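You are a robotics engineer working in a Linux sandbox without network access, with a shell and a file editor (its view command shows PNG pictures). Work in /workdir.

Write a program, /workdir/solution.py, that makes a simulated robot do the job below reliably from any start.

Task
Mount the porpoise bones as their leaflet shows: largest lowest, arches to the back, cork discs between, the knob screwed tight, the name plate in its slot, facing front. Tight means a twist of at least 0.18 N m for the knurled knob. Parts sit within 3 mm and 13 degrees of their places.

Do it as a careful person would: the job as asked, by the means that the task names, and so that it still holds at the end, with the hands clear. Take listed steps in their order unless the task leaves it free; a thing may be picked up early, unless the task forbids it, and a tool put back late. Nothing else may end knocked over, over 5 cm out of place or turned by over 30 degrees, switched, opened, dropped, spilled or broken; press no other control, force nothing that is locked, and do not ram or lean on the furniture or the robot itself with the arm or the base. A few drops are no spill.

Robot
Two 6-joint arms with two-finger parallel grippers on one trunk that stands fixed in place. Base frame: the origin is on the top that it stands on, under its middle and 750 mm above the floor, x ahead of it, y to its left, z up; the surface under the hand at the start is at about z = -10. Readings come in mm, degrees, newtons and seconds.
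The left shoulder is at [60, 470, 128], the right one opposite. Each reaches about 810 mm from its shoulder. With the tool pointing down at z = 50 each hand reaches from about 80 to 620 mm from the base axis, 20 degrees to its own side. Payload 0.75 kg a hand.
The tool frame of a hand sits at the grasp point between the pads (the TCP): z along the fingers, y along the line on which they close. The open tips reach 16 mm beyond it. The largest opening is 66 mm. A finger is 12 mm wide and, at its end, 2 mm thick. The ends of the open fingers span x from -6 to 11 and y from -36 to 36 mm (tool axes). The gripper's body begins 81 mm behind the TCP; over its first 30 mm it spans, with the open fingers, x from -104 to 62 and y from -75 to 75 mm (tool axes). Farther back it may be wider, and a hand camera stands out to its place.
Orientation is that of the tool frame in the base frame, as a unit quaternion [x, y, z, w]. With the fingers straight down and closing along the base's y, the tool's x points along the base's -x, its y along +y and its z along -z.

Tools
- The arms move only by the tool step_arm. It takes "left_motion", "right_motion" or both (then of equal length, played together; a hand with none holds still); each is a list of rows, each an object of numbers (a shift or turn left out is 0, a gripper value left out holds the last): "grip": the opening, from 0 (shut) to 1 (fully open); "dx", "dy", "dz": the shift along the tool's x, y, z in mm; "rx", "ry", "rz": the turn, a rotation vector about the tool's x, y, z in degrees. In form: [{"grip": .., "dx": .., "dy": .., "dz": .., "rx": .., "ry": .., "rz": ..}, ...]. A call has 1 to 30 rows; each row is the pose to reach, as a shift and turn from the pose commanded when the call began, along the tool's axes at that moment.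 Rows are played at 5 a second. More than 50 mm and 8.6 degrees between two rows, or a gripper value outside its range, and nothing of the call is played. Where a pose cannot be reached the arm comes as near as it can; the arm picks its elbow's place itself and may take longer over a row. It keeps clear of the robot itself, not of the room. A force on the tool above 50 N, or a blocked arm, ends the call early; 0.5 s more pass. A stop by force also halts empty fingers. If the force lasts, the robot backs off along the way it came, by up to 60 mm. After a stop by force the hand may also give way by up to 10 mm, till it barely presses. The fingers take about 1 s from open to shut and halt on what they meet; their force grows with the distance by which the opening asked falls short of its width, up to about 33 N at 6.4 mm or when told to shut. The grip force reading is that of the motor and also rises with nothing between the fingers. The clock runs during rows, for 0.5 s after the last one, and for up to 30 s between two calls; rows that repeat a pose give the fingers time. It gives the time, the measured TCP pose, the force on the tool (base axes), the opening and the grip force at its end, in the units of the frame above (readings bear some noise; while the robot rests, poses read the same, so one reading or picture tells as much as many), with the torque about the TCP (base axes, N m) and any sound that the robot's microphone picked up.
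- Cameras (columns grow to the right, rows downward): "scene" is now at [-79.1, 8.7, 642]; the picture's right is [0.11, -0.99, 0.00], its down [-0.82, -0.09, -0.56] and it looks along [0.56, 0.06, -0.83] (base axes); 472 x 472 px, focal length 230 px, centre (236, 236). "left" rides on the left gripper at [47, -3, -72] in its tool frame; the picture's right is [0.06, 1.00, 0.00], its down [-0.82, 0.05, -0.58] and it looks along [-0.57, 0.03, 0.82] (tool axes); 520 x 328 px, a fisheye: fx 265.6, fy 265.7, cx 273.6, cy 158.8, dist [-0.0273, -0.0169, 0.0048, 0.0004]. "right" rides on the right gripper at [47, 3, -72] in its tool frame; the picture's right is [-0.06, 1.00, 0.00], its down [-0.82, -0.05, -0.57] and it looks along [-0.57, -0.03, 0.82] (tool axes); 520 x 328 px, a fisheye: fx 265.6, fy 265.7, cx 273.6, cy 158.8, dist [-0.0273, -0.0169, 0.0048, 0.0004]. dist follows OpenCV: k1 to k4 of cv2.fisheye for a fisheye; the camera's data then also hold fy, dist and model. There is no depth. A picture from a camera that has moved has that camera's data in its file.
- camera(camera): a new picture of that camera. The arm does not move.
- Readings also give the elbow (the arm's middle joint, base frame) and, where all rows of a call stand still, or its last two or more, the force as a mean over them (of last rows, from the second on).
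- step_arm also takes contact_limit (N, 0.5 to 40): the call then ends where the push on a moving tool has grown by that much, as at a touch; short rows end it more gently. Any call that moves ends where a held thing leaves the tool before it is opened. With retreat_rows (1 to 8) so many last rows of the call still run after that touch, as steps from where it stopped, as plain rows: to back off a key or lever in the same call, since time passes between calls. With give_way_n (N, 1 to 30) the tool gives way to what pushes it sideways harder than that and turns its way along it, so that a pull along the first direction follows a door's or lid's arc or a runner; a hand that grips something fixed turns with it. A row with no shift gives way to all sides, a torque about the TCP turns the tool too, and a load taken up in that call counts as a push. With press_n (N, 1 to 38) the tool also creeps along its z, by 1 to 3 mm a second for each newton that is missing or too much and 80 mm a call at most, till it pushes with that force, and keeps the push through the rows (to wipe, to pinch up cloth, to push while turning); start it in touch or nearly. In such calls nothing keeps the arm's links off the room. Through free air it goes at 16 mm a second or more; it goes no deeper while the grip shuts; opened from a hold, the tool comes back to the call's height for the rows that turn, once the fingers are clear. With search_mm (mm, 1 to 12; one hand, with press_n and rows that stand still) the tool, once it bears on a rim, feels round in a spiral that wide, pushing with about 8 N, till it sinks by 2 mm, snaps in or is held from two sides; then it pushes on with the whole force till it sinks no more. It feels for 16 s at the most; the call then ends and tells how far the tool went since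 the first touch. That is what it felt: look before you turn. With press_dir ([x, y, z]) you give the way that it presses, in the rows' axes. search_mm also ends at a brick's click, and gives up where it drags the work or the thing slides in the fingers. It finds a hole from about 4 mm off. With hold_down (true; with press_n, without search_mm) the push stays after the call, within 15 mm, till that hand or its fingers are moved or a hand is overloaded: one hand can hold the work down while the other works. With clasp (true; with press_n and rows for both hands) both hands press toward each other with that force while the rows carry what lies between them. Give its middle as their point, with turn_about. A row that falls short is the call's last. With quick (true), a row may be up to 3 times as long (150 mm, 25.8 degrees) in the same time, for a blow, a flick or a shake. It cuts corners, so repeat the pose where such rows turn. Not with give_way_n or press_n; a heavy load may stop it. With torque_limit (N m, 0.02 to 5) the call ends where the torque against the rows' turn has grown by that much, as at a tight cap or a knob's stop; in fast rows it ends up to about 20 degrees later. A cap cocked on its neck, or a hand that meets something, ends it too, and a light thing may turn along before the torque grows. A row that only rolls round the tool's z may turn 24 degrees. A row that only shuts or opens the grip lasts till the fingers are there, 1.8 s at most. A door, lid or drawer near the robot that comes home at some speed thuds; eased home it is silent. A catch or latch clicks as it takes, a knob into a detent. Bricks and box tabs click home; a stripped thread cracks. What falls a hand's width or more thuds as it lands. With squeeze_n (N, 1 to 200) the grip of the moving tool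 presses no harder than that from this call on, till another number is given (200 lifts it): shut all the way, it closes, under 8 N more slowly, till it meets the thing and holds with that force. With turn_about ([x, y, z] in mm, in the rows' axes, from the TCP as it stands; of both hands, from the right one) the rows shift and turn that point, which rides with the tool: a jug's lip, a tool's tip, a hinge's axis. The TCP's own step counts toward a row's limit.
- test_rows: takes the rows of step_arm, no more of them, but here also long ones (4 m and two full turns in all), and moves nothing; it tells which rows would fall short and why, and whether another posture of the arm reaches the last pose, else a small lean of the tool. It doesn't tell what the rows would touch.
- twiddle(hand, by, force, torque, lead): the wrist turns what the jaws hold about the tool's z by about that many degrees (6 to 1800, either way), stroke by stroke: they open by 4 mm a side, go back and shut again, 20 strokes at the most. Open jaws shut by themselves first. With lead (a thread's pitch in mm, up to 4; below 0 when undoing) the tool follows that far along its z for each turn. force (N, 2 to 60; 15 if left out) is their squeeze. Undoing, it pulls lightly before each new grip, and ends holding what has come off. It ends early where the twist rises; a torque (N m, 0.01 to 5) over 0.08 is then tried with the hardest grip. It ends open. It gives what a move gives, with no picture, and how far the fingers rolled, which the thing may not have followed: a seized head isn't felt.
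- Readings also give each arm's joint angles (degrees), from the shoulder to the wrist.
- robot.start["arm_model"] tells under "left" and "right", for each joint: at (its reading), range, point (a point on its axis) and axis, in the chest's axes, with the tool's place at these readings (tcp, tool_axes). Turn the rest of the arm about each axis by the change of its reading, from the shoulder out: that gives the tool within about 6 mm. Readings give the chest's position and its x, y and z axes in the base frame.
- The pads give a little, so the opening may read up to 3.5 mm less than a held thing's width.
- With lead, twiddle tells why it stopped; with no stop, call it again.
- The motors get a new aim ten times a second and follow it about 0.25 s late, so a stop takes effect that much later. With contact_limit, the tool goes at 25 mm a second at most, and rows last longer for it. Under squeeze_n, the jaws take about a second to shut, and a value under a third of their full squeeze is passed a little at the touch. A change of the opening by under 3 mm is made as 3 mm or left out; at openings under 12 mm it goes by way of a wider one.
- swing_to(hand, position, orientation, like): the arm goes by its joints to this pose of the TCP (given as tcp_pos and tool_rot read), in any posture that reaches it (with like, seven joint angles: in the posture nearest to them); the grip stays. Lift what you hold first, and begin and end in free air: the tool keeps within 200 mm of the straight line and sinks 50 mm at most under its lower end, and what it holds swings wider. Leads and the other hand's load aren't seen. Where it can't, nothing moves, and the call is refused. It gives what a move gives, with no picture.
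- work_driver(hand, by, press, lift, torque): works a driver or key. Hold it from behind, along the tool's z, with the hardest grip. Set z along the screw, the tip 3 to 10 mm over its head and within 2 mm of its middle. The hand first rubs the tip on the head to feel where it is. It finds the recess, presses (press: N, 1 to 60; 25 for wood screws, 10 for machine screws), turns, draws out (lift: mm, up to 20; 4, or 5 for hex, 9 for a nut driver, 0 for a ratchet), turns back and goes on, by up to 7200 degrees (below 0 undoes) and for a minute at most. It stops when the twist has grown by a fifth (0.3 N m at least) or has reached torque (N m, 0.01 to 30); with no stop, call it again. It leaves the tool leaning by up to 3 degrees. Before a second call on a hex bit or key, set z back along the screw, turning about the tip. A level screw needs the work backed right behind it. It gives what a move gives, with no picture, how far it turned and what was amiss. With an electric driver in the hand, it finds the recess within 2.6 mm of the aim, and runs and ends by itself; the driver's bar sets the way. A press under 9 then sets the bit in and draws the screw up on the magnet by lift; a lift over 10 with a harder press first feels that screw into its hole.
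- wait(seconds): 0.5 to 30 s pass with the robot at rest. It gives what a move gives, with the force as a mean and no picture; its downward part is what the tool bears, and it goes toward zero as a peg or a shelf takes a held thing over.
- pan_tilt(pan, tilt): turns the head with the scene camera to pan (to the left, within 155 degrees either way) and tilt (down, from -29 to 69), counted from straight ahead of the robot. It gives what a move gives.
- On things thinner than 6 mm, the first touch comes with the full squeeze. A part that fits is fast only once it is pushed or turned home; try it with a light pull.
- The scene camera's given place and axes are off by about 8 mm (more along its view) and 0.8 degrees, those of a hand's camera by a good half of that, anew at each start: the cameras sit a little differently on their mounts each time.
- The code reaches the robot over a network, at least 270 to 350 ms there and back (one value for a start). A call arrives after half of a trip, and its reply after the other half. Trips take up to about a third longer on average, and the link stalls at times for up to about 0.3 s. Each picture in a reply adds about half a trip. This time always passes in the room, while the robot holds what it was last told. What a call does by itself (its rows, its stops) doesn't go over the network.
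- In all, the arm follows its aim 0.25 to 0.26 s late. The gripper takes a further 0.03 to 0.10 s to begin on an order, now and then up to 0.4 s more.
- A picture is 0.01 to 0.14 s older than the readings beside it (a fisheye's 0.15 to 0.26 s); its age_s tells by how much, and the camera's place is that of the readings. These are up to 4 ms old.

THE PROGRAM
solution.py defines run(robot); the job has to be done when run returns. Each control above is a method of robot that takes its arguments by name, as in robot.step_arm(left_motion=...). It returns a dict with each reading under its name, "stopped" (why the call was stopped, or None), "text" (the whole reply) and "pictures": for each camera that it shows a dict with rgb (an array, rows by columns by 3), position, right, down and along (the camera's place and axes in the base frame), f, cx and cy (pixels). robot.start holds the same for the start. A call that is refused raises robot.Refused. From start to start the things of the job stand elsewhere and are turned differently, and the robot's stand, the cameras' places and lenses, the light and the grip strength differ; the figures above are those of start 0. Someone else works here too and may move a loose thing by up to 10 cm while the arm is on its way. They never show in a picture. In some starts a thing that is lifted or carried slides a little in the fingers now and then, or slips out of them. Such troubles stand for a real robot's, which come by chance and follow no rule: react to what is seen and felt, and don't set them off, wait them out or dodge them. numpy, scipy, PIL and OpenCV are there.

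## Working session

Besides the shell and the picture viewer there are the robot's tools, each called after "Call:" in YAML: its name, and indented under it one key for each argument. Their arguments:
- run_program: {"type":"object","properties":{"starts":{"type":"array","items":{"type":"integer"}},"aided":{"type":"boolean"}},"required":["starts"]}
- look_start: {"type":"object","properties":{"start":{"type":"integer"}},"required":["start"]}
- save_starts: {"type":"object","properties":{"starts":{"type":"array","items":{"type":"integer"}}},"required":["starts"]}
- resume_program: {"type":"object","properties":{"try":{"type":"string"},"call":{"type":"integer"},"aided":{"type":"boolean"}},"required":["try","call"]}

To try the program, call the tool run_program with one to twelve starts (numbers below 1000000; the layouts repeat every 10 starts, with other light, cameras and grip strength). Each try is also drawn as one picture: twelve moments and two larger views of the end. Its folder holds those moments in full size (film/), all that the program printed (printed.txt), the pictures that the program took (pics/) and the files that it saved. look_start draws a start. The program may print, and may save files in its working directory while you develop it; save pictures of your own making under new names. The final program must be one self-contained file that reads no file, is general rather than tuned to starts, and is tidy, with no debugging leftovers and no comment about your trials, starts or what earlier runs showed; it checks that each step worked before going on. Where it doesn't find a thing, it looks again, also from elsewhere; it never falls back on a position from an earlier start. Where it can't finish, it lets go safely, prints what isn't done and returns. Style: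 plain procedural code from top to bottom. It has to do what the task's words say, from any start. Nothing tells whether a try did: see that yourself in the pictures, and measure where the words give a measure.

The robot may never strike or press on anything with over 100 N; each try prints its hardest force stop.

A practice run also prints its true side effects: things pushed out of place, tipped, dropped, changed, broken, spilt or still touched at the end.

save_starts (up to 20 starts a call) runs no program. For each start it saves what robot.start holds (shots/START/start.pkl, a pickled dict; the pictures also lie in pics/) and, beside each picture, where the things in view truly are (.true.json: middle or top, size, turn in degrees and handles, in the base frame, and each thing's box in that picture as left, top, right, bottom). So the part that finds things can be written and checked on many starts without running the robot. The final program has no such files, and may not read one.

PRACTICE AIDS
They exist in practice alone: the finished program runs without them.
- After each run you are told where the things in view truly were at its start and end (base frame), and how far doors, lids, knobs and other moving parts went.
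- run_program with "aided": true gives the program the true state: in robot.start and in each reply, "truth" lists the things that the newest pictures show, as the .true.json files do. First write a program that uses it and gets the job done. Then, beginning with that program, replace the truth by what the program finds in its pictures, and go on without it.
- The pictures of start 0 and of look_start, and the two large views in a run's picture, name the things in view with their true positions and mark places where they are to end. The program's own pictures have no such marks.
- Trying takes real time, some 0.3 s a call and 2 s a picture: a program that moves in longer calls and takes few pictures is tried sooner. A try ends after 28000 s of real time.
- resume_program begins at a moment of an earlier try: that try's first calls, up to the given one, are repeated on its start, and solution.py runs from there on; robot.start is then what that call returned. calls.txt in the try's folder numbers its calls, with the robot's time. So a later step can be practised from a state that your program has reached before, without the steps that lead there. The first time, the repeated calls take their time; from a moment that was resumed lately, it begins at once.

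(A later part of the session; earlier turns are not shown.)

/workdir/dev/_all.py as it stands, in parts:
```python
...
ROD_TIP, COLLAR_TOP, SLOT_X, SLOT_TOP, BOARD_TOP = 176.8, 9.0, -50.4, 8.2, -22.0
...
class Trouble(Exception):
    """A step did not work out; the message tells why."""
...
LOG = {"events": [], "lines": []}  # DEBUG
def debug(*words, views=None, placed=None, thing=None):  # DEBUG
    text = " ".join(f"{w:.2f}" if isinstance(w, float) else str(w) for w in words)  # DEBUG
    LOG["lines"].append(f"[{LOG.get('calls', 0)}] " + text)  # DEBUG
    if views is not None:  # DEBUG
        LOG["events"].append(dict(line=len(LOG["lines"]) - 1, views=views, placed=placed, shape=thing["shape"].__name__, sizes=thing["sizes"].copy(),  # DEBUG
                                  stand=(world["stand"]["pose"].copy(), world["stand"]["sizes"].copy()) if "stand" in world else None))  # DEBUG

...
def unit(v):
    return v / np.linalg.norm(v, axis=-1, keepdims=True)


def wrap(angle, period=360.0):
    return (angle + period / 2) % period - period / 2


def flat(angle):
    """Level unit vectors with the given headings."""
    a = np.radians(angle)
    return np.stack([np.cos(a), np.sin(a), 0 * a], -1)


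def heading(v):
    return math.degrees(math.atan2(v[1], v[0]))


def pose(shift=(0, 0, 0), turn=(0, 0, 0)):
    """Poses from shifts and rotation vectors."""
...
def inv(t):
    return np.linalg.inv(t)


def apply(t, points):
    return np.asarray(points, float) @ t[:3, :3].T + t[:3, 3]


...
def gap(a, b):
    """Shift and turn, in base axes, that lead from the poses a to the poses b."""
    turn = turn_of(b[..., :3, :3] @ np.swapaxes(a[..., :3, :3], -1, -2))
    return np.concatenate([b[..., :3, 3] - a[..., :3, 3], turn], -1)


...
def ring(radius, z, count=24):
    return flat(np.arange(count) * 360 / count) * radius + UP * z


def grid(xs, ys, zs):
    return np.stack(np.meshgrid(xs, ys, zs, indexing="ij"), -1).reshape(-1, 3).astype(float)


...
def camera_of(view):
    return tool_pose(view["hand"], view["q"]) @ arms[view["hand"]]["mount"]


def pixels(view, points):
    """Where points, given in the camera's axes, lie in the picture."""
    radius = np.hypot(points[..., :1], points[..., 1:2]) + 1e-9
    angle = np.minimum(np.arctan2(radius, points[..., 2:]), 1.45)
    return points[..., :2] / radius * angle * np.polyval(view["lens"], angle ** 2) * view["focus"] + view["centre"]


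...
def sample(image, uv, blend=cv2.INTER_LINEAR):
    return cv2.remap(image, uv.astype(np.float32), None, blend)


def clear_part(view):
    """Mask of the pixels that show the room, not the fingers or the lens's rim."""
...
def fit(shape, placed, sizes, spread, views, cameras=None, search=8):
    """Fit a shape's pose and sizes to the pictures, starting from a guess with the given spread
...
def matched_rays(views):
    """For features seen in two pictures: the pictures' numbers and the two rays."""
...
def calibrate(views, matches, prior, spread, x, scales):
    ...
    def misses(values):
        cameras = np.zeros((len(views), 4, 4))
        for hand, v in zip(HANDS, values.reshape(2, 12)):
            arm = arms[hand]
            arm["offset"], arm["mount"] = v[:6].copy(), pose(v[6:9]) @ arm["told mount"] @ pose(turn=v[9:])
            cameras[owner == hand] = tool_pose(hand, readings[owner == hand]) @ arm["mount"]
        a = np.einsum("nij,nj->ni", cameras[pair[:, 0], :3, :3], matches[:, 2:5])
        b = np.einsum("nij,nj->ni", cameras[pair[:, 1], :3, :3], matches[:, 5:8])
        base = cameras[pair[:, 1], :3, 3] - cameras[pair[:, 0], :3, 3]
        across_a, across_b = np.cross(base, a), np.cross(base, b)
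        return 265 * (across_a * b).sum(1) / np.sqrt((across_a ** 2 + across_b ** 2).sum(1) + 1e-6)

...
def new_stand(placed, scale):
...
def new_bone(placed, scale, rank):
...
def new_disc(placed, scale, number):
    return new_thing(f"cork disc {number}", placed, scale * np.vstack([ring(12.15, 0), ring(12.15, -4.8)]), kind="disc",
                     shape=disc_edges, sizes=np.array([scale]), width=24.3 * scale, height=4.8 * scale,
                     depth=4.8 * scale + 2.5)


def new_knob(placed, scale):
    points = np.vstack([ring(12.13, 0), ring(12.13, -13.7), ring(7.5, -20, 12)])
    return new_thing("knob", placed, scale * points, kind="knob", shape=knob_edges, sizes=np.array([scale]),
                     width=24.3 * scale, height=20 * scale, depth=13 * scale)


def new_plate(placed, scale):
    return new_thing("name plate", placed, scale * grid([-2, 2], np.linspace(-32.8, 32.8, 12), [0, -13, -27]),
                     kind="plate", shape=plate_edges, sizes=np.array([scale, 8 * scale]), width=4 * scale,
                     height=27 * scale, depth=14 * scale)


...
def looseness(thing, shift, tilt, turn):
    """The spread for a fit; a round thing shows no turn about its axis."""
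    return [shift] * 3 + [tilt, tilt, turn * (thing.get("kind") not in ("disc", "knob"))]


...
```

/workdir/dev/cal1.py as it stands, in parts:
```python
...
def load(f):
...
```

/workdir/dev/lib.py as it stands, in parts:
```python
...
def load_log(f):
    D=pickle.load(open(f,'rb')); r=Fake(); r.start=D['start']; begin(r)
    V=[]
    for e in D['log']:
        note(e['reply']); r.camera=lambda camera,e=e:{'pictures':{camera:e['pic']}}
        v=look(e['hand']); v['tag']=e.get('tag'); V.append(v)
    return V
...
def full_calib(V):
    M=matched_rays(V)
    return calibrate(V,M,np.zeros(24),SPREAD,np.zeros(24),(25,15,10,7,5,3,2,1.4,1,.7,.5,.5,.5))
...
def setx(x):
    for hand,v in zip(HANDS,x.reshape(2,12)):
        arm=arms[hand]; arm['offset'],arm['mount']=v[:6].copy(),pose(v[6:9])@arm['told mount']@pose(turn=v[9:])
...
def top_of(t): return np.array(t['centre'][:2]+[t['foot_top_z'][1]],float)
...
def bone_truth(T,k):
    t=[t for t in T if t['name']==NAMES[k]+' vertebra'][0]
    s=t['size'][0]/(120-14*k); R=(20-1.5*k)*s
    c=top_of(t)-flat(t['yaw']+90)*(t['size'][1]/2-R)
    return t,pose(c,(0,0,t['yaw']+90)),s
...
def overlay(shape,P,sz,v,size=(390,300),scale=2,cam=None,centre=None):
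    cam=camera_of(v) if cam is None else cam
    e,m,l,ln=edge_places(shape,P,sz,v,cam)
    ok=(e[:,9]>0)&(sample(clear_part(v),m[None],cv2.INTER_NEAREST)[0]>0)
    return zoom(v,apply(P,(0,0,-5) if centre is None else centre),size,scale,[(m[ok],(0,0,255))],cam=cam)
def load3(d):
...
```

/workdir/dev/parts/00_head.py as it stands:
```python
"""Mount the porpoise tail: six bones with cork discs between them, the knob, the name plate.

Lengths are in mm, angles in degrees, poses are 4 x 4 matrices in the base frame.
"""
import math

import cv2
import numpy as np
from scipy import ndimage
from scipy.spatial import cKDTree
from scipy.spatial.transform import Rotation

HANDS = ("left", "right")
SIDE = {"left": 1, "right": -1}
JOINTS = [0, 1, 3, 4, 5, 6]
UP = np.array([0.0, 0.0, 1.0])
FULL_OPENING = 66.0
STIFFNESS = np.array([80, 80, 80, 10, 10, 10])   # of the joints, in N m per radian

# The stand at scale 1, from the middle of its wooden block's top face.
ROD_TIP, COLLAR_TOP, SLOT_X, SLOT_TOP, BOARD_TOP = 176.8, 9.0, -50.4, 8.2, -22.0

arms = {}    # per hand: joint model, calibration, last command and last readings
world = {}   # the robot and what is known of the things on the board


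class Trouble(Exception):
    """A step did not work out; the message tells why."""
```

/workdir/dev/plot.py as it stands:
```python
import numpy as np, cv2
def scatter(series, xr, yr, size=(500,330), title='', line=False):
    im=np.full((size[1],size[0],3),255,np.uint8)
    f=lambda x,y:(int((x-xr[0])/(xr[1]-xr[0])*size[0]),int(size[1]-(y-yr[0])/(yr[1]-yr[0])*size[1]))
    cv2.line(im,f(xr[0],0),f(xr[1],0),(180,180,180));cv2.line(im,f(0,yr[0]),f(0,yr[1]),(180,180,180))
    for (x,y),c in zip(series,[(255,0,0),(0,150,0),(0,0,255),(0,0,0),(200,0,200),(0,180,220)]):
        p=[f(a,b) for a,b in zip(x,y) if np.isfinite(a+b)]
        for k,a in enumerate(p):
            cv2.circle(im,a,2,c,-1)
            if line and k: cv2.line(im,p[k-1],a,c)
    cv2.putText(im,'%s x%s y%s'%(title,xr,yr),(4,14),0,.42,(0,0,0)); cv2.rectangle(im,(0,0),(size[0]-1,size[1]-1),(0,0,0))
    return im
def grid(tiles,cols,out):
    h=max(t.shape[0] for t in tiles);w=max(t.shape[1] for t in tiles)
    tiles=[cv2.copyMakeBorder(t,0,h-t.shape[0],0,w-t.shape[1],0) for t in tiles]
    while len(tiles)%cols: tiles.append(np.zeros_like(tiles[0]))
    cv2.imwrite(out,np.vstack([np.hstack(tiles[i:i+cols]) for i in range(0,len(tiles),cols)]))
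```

```bash
cd /workdir && sed -i 's/STIFFNESS = np.array(\[80, 80, 80, 10, 10, 10\])/STIFFNESS = np.array([32, 225, 220, 55, 70, 10])/' dev/parts/00_head.py && cat > dev/parts/67_find.py <<'E'


# ---------------------------------------------------------------- finding the things

CELL = 1.5                                                           # mm per pixel of a bird's-eye map
MAP_X, MAP_Y = np.arange(30, 640, CELL), np.arange(-500, 500, CELL)


def surface_points(views, matches):
    """Where the matched rays meet, for those that meet well and have neighbours."""
    cameras = np.array([camera_of(view) for view in views])[matches[:, :2].astype(int)]
    a, b = (np.einsum("nij,nj->ni", cameras[:, k, :3, :3], matches[:, 2 + 3 * k:5 + 3 * k]) for k in (0, 1))
    base, normal = cameras[:, 1, :3, 3] - cameras[:, 0, :3, 3], np.cross(a, b)
    sine = np.linalg.norm(normal, axis=1) + 1e-9
    reach = (np.cross(base, b) * normal).sum(1) / sine ** 2
    good = (sine > 0.2) & (reach > 100) & (np.abs((base * normal).sum(1)) / sine < 0.004 * reach)
    points = (cameras[:, 0, :3, 3] + reach[:, None] * a)[good]
    points = points[(points[:, 0] > 100) & (points[:, 0] < 800) & (np.abs(points[:, 1]) < 450) & (points[:, 2] > -50)]
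    return points[cKDTree(points).query(points, 3)[0][:, 2] < 12]


def table_height(points):
    heights = points[points[:, 2] < 20, 2]
    crowd = (np.abs(heights[:, None] - np.arange(-40, 20)) < 1.5).sum(0)
    return np.median(heights[np.abs(heights + 40 - crowd.argmax()) < 2])


def leaflet_points(points):
    """Points all over the leaflet's face: the largest steep plane that rises from the board."""
    points, rng, best = points[points[:, 2] > world["floor"] + 40], np.random.default_rng(0), []
    for _ in range(300 if len(points) > 20 else 0):
        a, b, c = points[rng.choice(len(points), 3, replace=False)]
        normal = unit(np.cross(b - a, c - a) + 1e-9)
        near = points[np.abs((points - a) @ normal) < 4]
        if abs(normal[2]) < 0.6 and len(near) > len(best):
            best = near
    if len(best) < 20:
        return points
    middle = best.mean(0)
    normal = np.linalg.svd(best - middle, full_matrices=False)[2][2]
    across = unit(np.cross(UP, normal))
    slope = np.cross(normal, across) / np.cross(normal, across)[2]
    first, last = np.percentile((best - middle) @ across, [0.5, 99.5])
    spots = grid(np.arange(first - 30, last + 40, 12), np.arange(world["floor"], best[:, 2].max() + 25, 12), [0])
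    return middle + spots[:, :1] * across + (spots[:, 1:2] - middle[2]) * slope


def birds_eye(views, height):
    """The level plane at that height as most of the steep pictures show it."""
    points, layers = grid(MAP_X, MAP_Y, [height]).astype(np.float32).reshape(len(MAP_X), -1, 3), []
    count = np.zeros(points.shape[:2], int)
    for view in views:
        camera = camera_of(view)
        sight = points - camera[:3, 3].astype(np.float32)
        uv = pixels(view, sight @ camera[:3, :3].astype(np.float32))
        shown = (sample(clear_part(view), uv, cv2.INTER_NEAREST) > 0) & (
            np.hypot(sight[..., 0], sight[..., 1]) < -1.1 * sight[..., 2])
        layers.append(np.where(shown[..., None], sample(view["rgb"], uv), 255).astype(np.uint8))
        count += shown
    return np.take_along_axis(np.sort(layers, 0), (np.maximum(count - 1, 0) // 2)[None, ..., None], 0)[0]


def edge_map(maps, level, contrast, direction):
    """How plainly the bird's-eye map at a level shows an edge of that contrast and direction."""
    if level not in maps:
        maps[level] = cv2.GaussianBlur(birds_eye(maps["views"], world["floor"] + level).astype(np.float32), (0, 0), 0.9)
    if (level, contrast, direction) not in maps:
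        slope = np.stack(np.gradient(maps[level] @ np.float32(contrast)), -1)
        size = np.linalg.norm(slope, axis=-1) + 1e-6
        agree = np.maximum(slope @ np.float32(flat(direction)[:2]) / size, 0) ** 3
        maps[level, contrast, direction] = np.pad(agree * size / (size + 3), 80).astype(np.float32)
    return maps[level, contrast, direction]


def likely_places(maps, shape, sizes, top, yaws, count):
    """The scores and poses at which the shape, with its origin top mm over the board, suits the maps best."""
    edges = shape(np.array(sizes), UP * 2000 + [1, 1, 0])
    edges = edges[(edges[:, 9] > 0) & (np.abs(edges[:, 5] - edges[:, 2]) < 0.5) & (edges[:, 2] < 20)]
    levels = np.clip(np.round((top + edges[:, 2]) / 7.5), 1, 3) * 7.5
    best = np.zeros((len(MAP_X), len(MAP_Y)), np.float32)
    best_yaw = np.zeros(best.shape)
    for yaw in yaws:
        a, b = (apply(pose(turn=UP * yaw), edges[:, k:k + 3]) for k in (0, 3))
        left = unit(np.cross(UP, b - a))
        cells = np.round(((a + b) / 2 - left * edges[:, 10:]) / CELL).astype(int) + 80
        score = np.zeros_like(best)
        for (i, j, _), level, edge, normal in zip(cells, levels, edges, left):
            shown = edge_map(maps, level, tuple(edge[6:9]), round(heading(normal) / 30) % 12 * 30)
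            score += shown[i:i + len(MAP_X), j:j + len(MAP_Y)]
        best_yaw[score > best], best = yaw, np.maximum(best, score)
    peaks = np.argwhere(best == ndimage.maximum_filter(best, 15))
    peaks = peaks[np.argsort(-best[tuple(peaks.T)])[:count]]
    return [(best[i, j] / len(edges), pose((MAP_X[i], MAP_Y[j], world["floor"] + top), UP * best_yaw[i, j]))
            for i, j in peaks]
E
cat >> dev/lib.py <<'E'
SETS=['017_start10','009_start1','017_start12','017_start3','017_start14','017_start25','017_start6','017_start7','017_start18','009_start29','009_start2','009_start8']
def load_survey(run):
    if run.startswith('009'):
        V=load_log('runs/%s/log.pkl'%run); f='runs/%s/x.npy'%run
        if not os.path.exists(f): np.save(f,full_calib(V)[0])
        setx(np.load(f)); return V
    return load3('runs/'+run)['survey']
def all_truth(l):
    A={}
    for st in range(l%10,30,10):
        for cam in('scene','left','right'):
            for t in json.load(open('/workdir/shots/%d/pics/000_%s.true.json'%(st,cam)))['things']: A[t['name'],round(t['centre'][1]/24) if 'disc' in t['name'] else 0]=t
    return list(A.values())
E
cat > dev/t17.py <<'E'
from lib import *
T=[]
for run in SETS[:10:1][:9]:
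    V=load_survey(run); t0=time.time(); M=matched_rays(V); P=surface_points(V,M); h=table_height(P); world['floor']=h+6
    TT=all_truth(int(run.split('start')[1])); z0=[t for t in TT if 'knob' in t['name']][0]['foot_top_z'][0]
    Lp=leaflet_points(P); t1=time.time()
    m=birds_eye(V,h+6+15)[...,::-1].copy()
    print(run,len(V),len(P),'table',round(h,1),'board true',z0,'leaflet',Lp.min(0).round(),Lp.max(0).round(),[(t['centre'],t['size']) for t in TT if 'leaflet' in t['name']],round(t1-t0,1),round(time.time()-t1,1))
    for p in P[P[:,2]>h+40]: cv2.circle(m,(int((p[1]+500)/CELL),int((p[0]-30)/CELL)),1,(255,0,0),-1)
    for p in Lp[::3]: cv2.circle(m,(int((p[1]+500)/CELL),int((p[0]-30)/CELL)),0,(0,0,255),-1)
    T.append(m[::-1,::-1][:,70:-10])
tiles(T,3,'v/m1.png')
E
python dev/t17.py
```

```text
017_start10 40 9936 table 16.1 board true -4.0 leaflet [ 468. -163.   22.] [623. 262. 262.] [([558.0, 41.0, 122.0], [398.0, 182.0, 251.0])] 3.0 0.7
009_start1 52 10675 table 11.0 board true 1.0 leaflet [ 397. -267.   17.] [574. 162. 281.] [([498.0, -73.0, 132.0], [415.0, 190.0, 262.0])] 3.4 0.8
017_start12 40 8413 table 8.0 board true 2.0 leaflet [ 535. -211.   14.] [690. 188. 266.] [] 2.5 0.7
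017_start3 40 11891 table 16.0 board true 0.0 leaflet [ 429. -240.   22.] [580. 169. 274.] [([508.0, -44.0, 127.0], [404.0, 185.0, 255.0])] 2.7 0.7
017_start14 40 8511 table 11.1 board true 2.0 leaflet [ 498. -266.   17.] [680. 163. 281.] [([602.0, -75.0, 132.0], [411.0, 189.0, 260.0])] 2.5 0.7
017_start25 40 10699 table 17.0 board true -2.0 leaflet [ 388. -210.   23.] [583. 236. 275.] [] 2.9 0.7
017_start6 40 8761 table 6.0 board true -1.0 leaflet [ 466. -279.   12.] [639. 126. 264.] [([562.0, -92.0, 122.0], [388.0, 178.0, 245.0])] 2.7 0.7
017_start7 40 9162 table 10.9 board true 5.0 leaflet [ 403. -235.   17.] [563. 199. 281.] [] 2.9 0.7
017_start18 40 8166 table 12.3 board true 2.0 leaflet [ 506. -300.   18.] [678. 117. 270.] [([603.0, -120.0, 128.0], [398.0, 182.0, 251.0])] 2.6 0.7
```

View /workdir/v/m1.png

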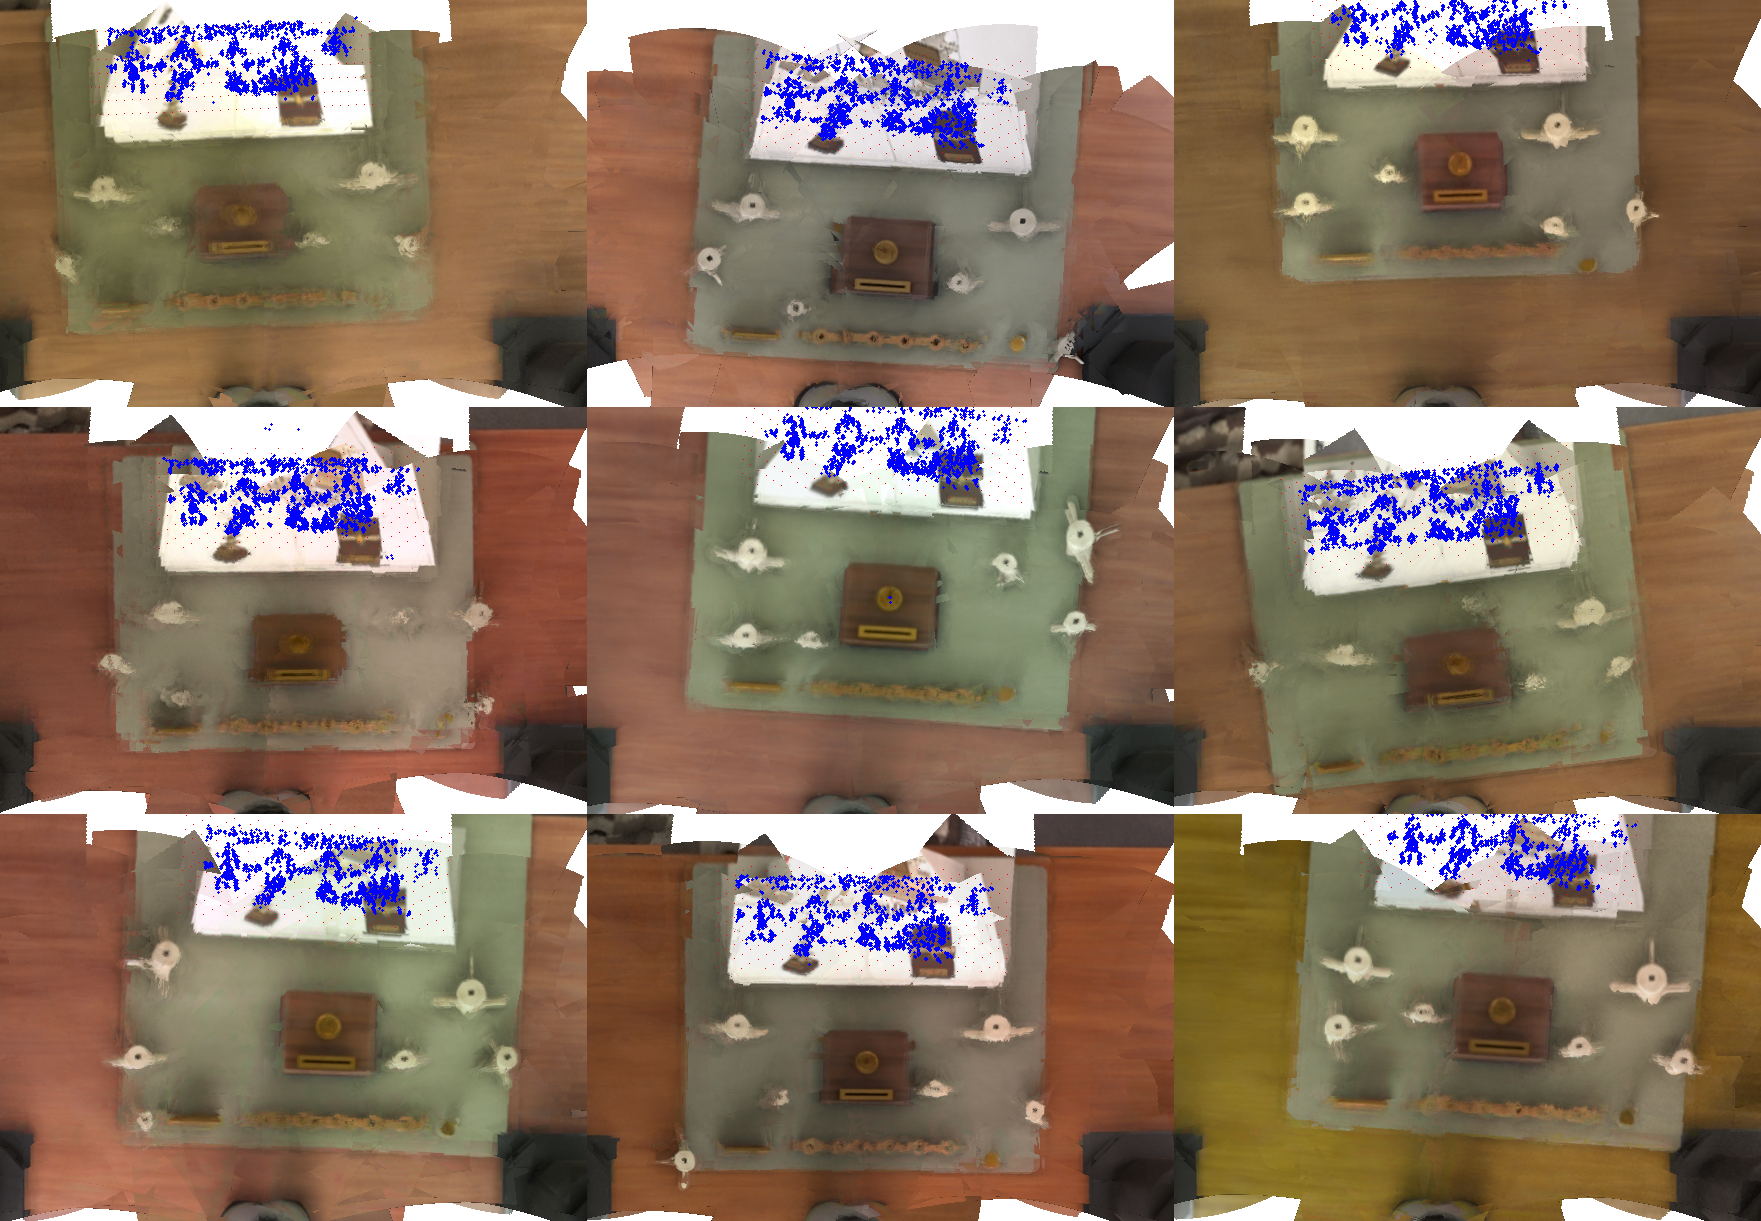

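```bash
cd /workdir && python - <<'E'
p='dev/parts/67_find.py'; s=open(p).read()
s=s[:s.index('def table_height')]+s[s.index('def leaflet_points'):]
s=s.replace("np.arange(first - 30, last + 40, 12)","np.arange(first - 45, last + 55, 12)")
s=s.replace('birds_eye(maps["views"], world["floor"] + level)','birds_eye(maps["views"], level)')
s=s.replace('with its origin top mm over the board,','with its origin at the height top,')
s=s.replace('levels = np.clip(np.round((top + edges[:, 2]) / 7.5), 1, 3) * 7.5','levels = np.round((top + edges[:, 2]) / 5) * 5')
s=s.replace('world["floor"] + top), UP','top), UP')
s+='''

def views_on(views, point, count=14):
    """The nearest pictures that show the point from above."""
    ranked = []
    for view in views:
        camera = camera_of(view)
        uv = pixels(view, apply(inv(camera), point + ring(15, 0, 6)))
        sight = camera[:3, 3] - point
        if sample(clear_part(view), uv[None], cv2.INTER_NEAREST).all() and unit(sight)[2] > 0.5:
            ranked.append((np.linalg.norm(sight), view))
    return [view for _, view in sorted(ranked, key=lambda pair: pair[0])[:count]]


def find_stand(maps):
    """Find the stand, and by it the scale of all parts and the height of the board."""
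    guesses = [(score, placed, scale) for scale in (0.92, 0.98, 1.04, 1.10, 1.16) for top in (10, 20, 30)
               for score, placed in likely_places(maps, stand_edges, [scale, 0], top, range(-28, 29, 4), 1)]
    fits = [fit(stand_edges, placed, np.array([scale, 0]), [2.5, 2.5, 4, 0, 0, 2, 0.03],
                views_on(maps["views"], placed[:3, 3], 20))
            for _, placed, scale in sorted(guesses, key=lambda guess: -guess[0])[:3]]
    placed, sizes, share = max(fits, key=lambda found: found[2])
    debug("find stand", placed[:3, 3], sizes[0], [round(found[2], 2) for found in fits])
    if share < 0.5:
        raise Trouble("the stand was not found")
    world["stand"], world["floor"] = new_stand(placed, sizes[0]), placed[2, 3] + BOARD_TOP * sizes[0]


def find_part(part, maps):
    """Find an upright part on the bird's-eye maps, in a place that no other part takes; False if none shows."""
    kind, shape, sizes = part["kind"], part["shape"], part["sizes"]
    taken = [other["pose"][:3, 3] for other in world["things"]
             if "shape" in other and other is not part and other["pose"] is not None]
    yaws = {"bone": range(0, 360, 8), "plate": range(-90, 90, 5)}.get(kind, [0])
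    rests = (0, 9 * sizes[0]) if kind == "disc" else (-1.5,)
    guesses = [guess for rest in rests
               for guess in likely_places(maps, shape, sizes, world["floor"] + rest + part["height"], yaws, 14)
               if np.linalg.norm((taken - guess[1][:3, 3])[:, :2], axis=1).min() > 18]
    best, part["pose"] = 0.5, None
    for score, guess in sorted(guesses, key=lambda guess: -guess[0])[:6]:
        views, spread = views_on(maps["views"], guess[:3, 3]), looseness(part, 2.5, 6 * (kind == "bone"), 5)
        placed, _, share = fit(shape, guess, sizes, spread, views)
        if kind == "bone":
            placed, (_, rank), share = fit(shape, placed, sizes, spread + [0, 0.6], views)
            share *= abs(rank - sizes[1]) < 0.45
        debug("  guess", part["name"], float(score), guess[:3, 3], gap(guess, placed), share, *([rank] if kind == "bone" else []))
        if share > best:
            best, part["pose"] = share, placed
        if best > 0.75:
            break
    debug("find", part["name"], best)
    return part["pose"] is not None
'''
open(p,'w').write(s)
E
cat > dev/t18.py <<'E'
from lib import *
for run in [SETS[int(a)] if a.isdigit() else a for a in sys.argv[1:]]:
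    V=load_survey(run); t0=time.time(); maps={'views':V}; LOG['lines'].clear()
    find_stand(maps); s=world['stand']['sizes'][0]; t1=time.time()
    TT=all_truth(int(run.split('start')[1])); z0=[t for t in TT if 'knob' in t['name']][0]['foot_top_z'][0]
    parts=[new_bone(None,s,k) for k in range(6)]+[new_disc(None,s,k+1) for k in range(5)]+[new_knob(None,s),new_plate(None,s)]
    out=[]
    for p in parts:
        n=len(LOG['lines']); ok=find_part(p,maps)
        if not ok: out.append(p['name']+' MISSING'); continue
        if p['kind']=='bone':
            try: t,P,_=bone_truth(TT,int(p['sizes'][1])); e=np.linalg.norm(P[:2,3]-p['pose'][:2,3]); y=wrap(heading(P[:3,0])-heading(p['pose'][:3,0]))
            except IndexError: e=y=-1
        else: e=min(np.linalg.norm(top_of(t)-p['pose'][:3,3]) for t in TT if p['kind'] in t['name']); y=0
        out.append('%s%s %.0f/%.0f %s#%d'%('!!' if e>7 or abs(y)>6 else '',p['kind'][0],e,y,LOG['lines'][-1][-3:],len(LOG['lines'])-n-1))
    print(run,LOG['lines'][0][14:].replace('np.float64',''),'floor',round(world['floor'],1),z0,'t',round(t1-t0),round(time.time()-t1),len(maps)); print('   ',' | '.join(out))
    open('/tmp/find_%s.txt'%run,'w').write('\n'.join(LOG['lines']))
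    pickle.dump(([(t['name'],t['pose']) for t in world['things']],s,world['floor']),open('dev/found_%s.pkl'%run,'wb'))
E
export OMP_NUM_THREADS=1 OPENBLAS_NUM_THREADS=1; (python dev/t18.py 0 1 2 3 4 > /tmp/a.txt 2>&1 &  python dev/t18.py 5 6 7 8 9 > /tmp/b.txt 2>&1; wait); cat /tmp/a.txt /tmp/b.txt
```

```text
017_start10  [323.26  32.87  17.89] 1.00 [(0.84), (0.84), (0.85)] floor -4.1 -4.0 t 7 14 212
    b 2/-1 .95#1 | b 4/-0 .97#2 | b 5/-0 .91#1 | b 2/-1 .93#1 | b 2/-1 .91#1 | b 4/-1 .92#1 | d 2/0 .76#2 | d 3/0 .75#5 | d 2/0 .74#6 | d 1/0 .73#6 | d 3/0 .73#6 | k 1/0 .98#1 | !!p 188/0 .75#1
009_start1  [261.98 -52.89  26.02] 1.01 [(0.85), (0.85), (0.85)] floor 3.7 1.0 t 7 10 187
    b 6/-1 .95#1 | b 4/-0 .96#1 | b 4/0 .91#1 | b 5/1 .88#1 | b 4/-1 .89#1 | b 4/-0 .90#1 | d 4/0 .87#1 | d 4/0 .86#1 | d 4/0 .79#1 | d 3/0 .80#1 | d 3/0 .80#1 | k 4/0 .98#1 | p 4/0 .79#1
017_start12  [395.49 -33.44  22.64] 0.98 [(0.9), (0.9), (0.9)] floor 1.1 2.0 t 6 11 236
    b 1/-0 .94#1 | b 2/0 .92#1 | b 2/-0 .92#1 | b 2/0 .96#1 | b 1/-0 .93#1 | b 2/-2 .91#1 | d 1/0 .76#1 | d 1/0 .80#1 | d 1/0 .79#1 | d 1/0 .77#1 | d 0/0 .77#1 | k 2/0 .96#1 | !!p 200/0 .76#2
017_start3  [289.06 -52.64  18.52] 0.96 [(0.87), (0.88), (0.87)] floor -2.7 0.0 t 7 13 224
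    b 5/0 .94#2 | b 5/0 .93#1 | b 5/-1 .93#1 | b 5/0 .93#1 | b 4/0 .89#1 | b 3/-0 .90#1 | d 2/0 .80#1 | d 3/0 .80#1 | d 3/0 .80#1 | d 3/0 .76#1 | d 3/0 .77#1 | k 3/0 .93#1 | !!p 202/0 .86#1
017_start14  [354.11 -59.46  25.71] 1.06 [(0.88), (0.88), (0.88)] floor 2.4 2.0 t 7 13 212
    b 4/-1 .96#1 | b 6/-0 .96#1 | b 6/-1 .92#1 | b 2/0 .92#1 | b 3/-0 .90#1 | b 5/-0 .91#1 | d 3/0 .76#1 | d 3/0 .75#2 | d 5/0 .78#2 | d 4/0 .74#6 | d 4/0 .74#6 | k 3/0 .94#1 | !!p 216/0 .81#1
017_start25  [257.86 -28.85  19.73] 1.04 [(0.88), (0.87), (0.86)] floor -3.1 -2.0 t 7 14 237
    b 5/-0 .92#1 | b 7/-0 .93#1 | !!b 9/1 .96#2 | b 3/-0 .93#1 | b 6/-0 .87#1 | b 5/0 .82#1 | d 5/0 .77#2 | d 5/0 .77#2 | d 6/0 .77#2 | d 5/0 .77#2 | d 4/0 .75#3 | k 5/0 .95#1 | !!p 195/0 .80#1
017_start6  [321.11 -96.91  21.4 ] 1.08 [(0.87), (0.86), (0.87)] floor -2.3 -1.0 t 7 15 213
    b 6/1 .95#1 | b 4/0 .94#2 | b 3/-0 .94#1 | b 4/0 .91#1 | b 2/0 .91#1 | b 3/0 .85#1 | d 2/0 .75#6 | d 2/0 .74#6 | !!d 57/0 .73#6 | d 2/0 .72#6 | d 2/0 .72#6 | !!k 213/0 .61#6 | !!p 225/0 .83#1
017_start7  [268.5  -24.33  24.66] 0.98 [(0.82), (0.83), (0.83)] floor 3.2 5.0 t 6 11 212
    b 2/-1 .94#1 | b 4/-1 .94#1 | b 4/-1 .92#1 | b 1/-0 .92#1 | b 1/-1 .87#1 | b 2/-1 .88#1 | d 1/0 .83#1 | d 1/0 .85#1 | d 2/0 .84#1 | d 2/0 .84#1 | d 2/0 .84#1 | k 1/0 .89#1 | !!p 186/0 .85#1
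017_start18  [344.71 -97.19  28.28] 1.11 [(0.77), (0.77), (0.77)] floor 3.9 2.0 t 7 10 174
    b 4/-0 .97#1 | b 5/-0 .97#1 | b 4/0 .95#1 | b 4/-0 .94#1 | b 2/-0 .92#1 | b 3/0 .91#1 | d 3/0 .82#1 | d 3/0 .81#1 | d 2/0 .79#1 | d 2/0 .79#1 | d 2/0 .80#1 | k 3/0 .94#1 | !!p 228/0 .80#1
009_start29  [340.83 -38.78  24.8 ] 1.10 [(0.84), (0.84), (0.83)] floor 0.7 -3.0 t 8 13 224
    b 2/1 .95#1 | b 2/1 .94#1 | b 1/1 .92#1 | b 2/0 .93#1 | b 1/1 .94#1 | b 2/1 .92#1 | d 3/0 .76#1 | d 3/0 .78#2 | d 3/0 .76#2 | d 3/0 .76#2 | d 3/0 .76#3 | k 2/0 .95#1 | !!p 228/0 .79#1
```

```bash
cd /workdir && cat > /tmp/v.py <<'E'
import sys; sys.path.insert(0,'/workdir/dev')
from lib import *
T=[]
for run in ('013_start18','012_start10'):
    L=load3('runs/'+run)
    E=[e for e in L['events'] if e['shape']=='disc_edges' and len(e['views'])==3]
    for e in E[:1]:
        print(L['lines'][e['line']])
        for v in e['views']: T.append(overlay(disc_edges,e['placed'],e['sizes'],v,(390,300),4))
for run in ('017_start6','017_start14'):
    V=load_survey(run); F,s,fl=pickle.load(open('dev/found_%s.pkl'%run,'rb')); P=dict(F)['cork disc 1']
    for v in views_on(V,P[:3,3])[:9:3]: T.append(overlay(disc_edges,P,np.array([s]),v,(390,300),8))
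tiles(T,3,'v/m1.png')
E
python /tmp/v.py
```

```text
[221] measure cork disc 2 3 [-0.1  0.3  0.   0.   0.   0. ] 0.80
[146] measure cork disc 1 3 [ 0.1  0.2  0.3  0.1  0.2 -0. ] 0.76
```

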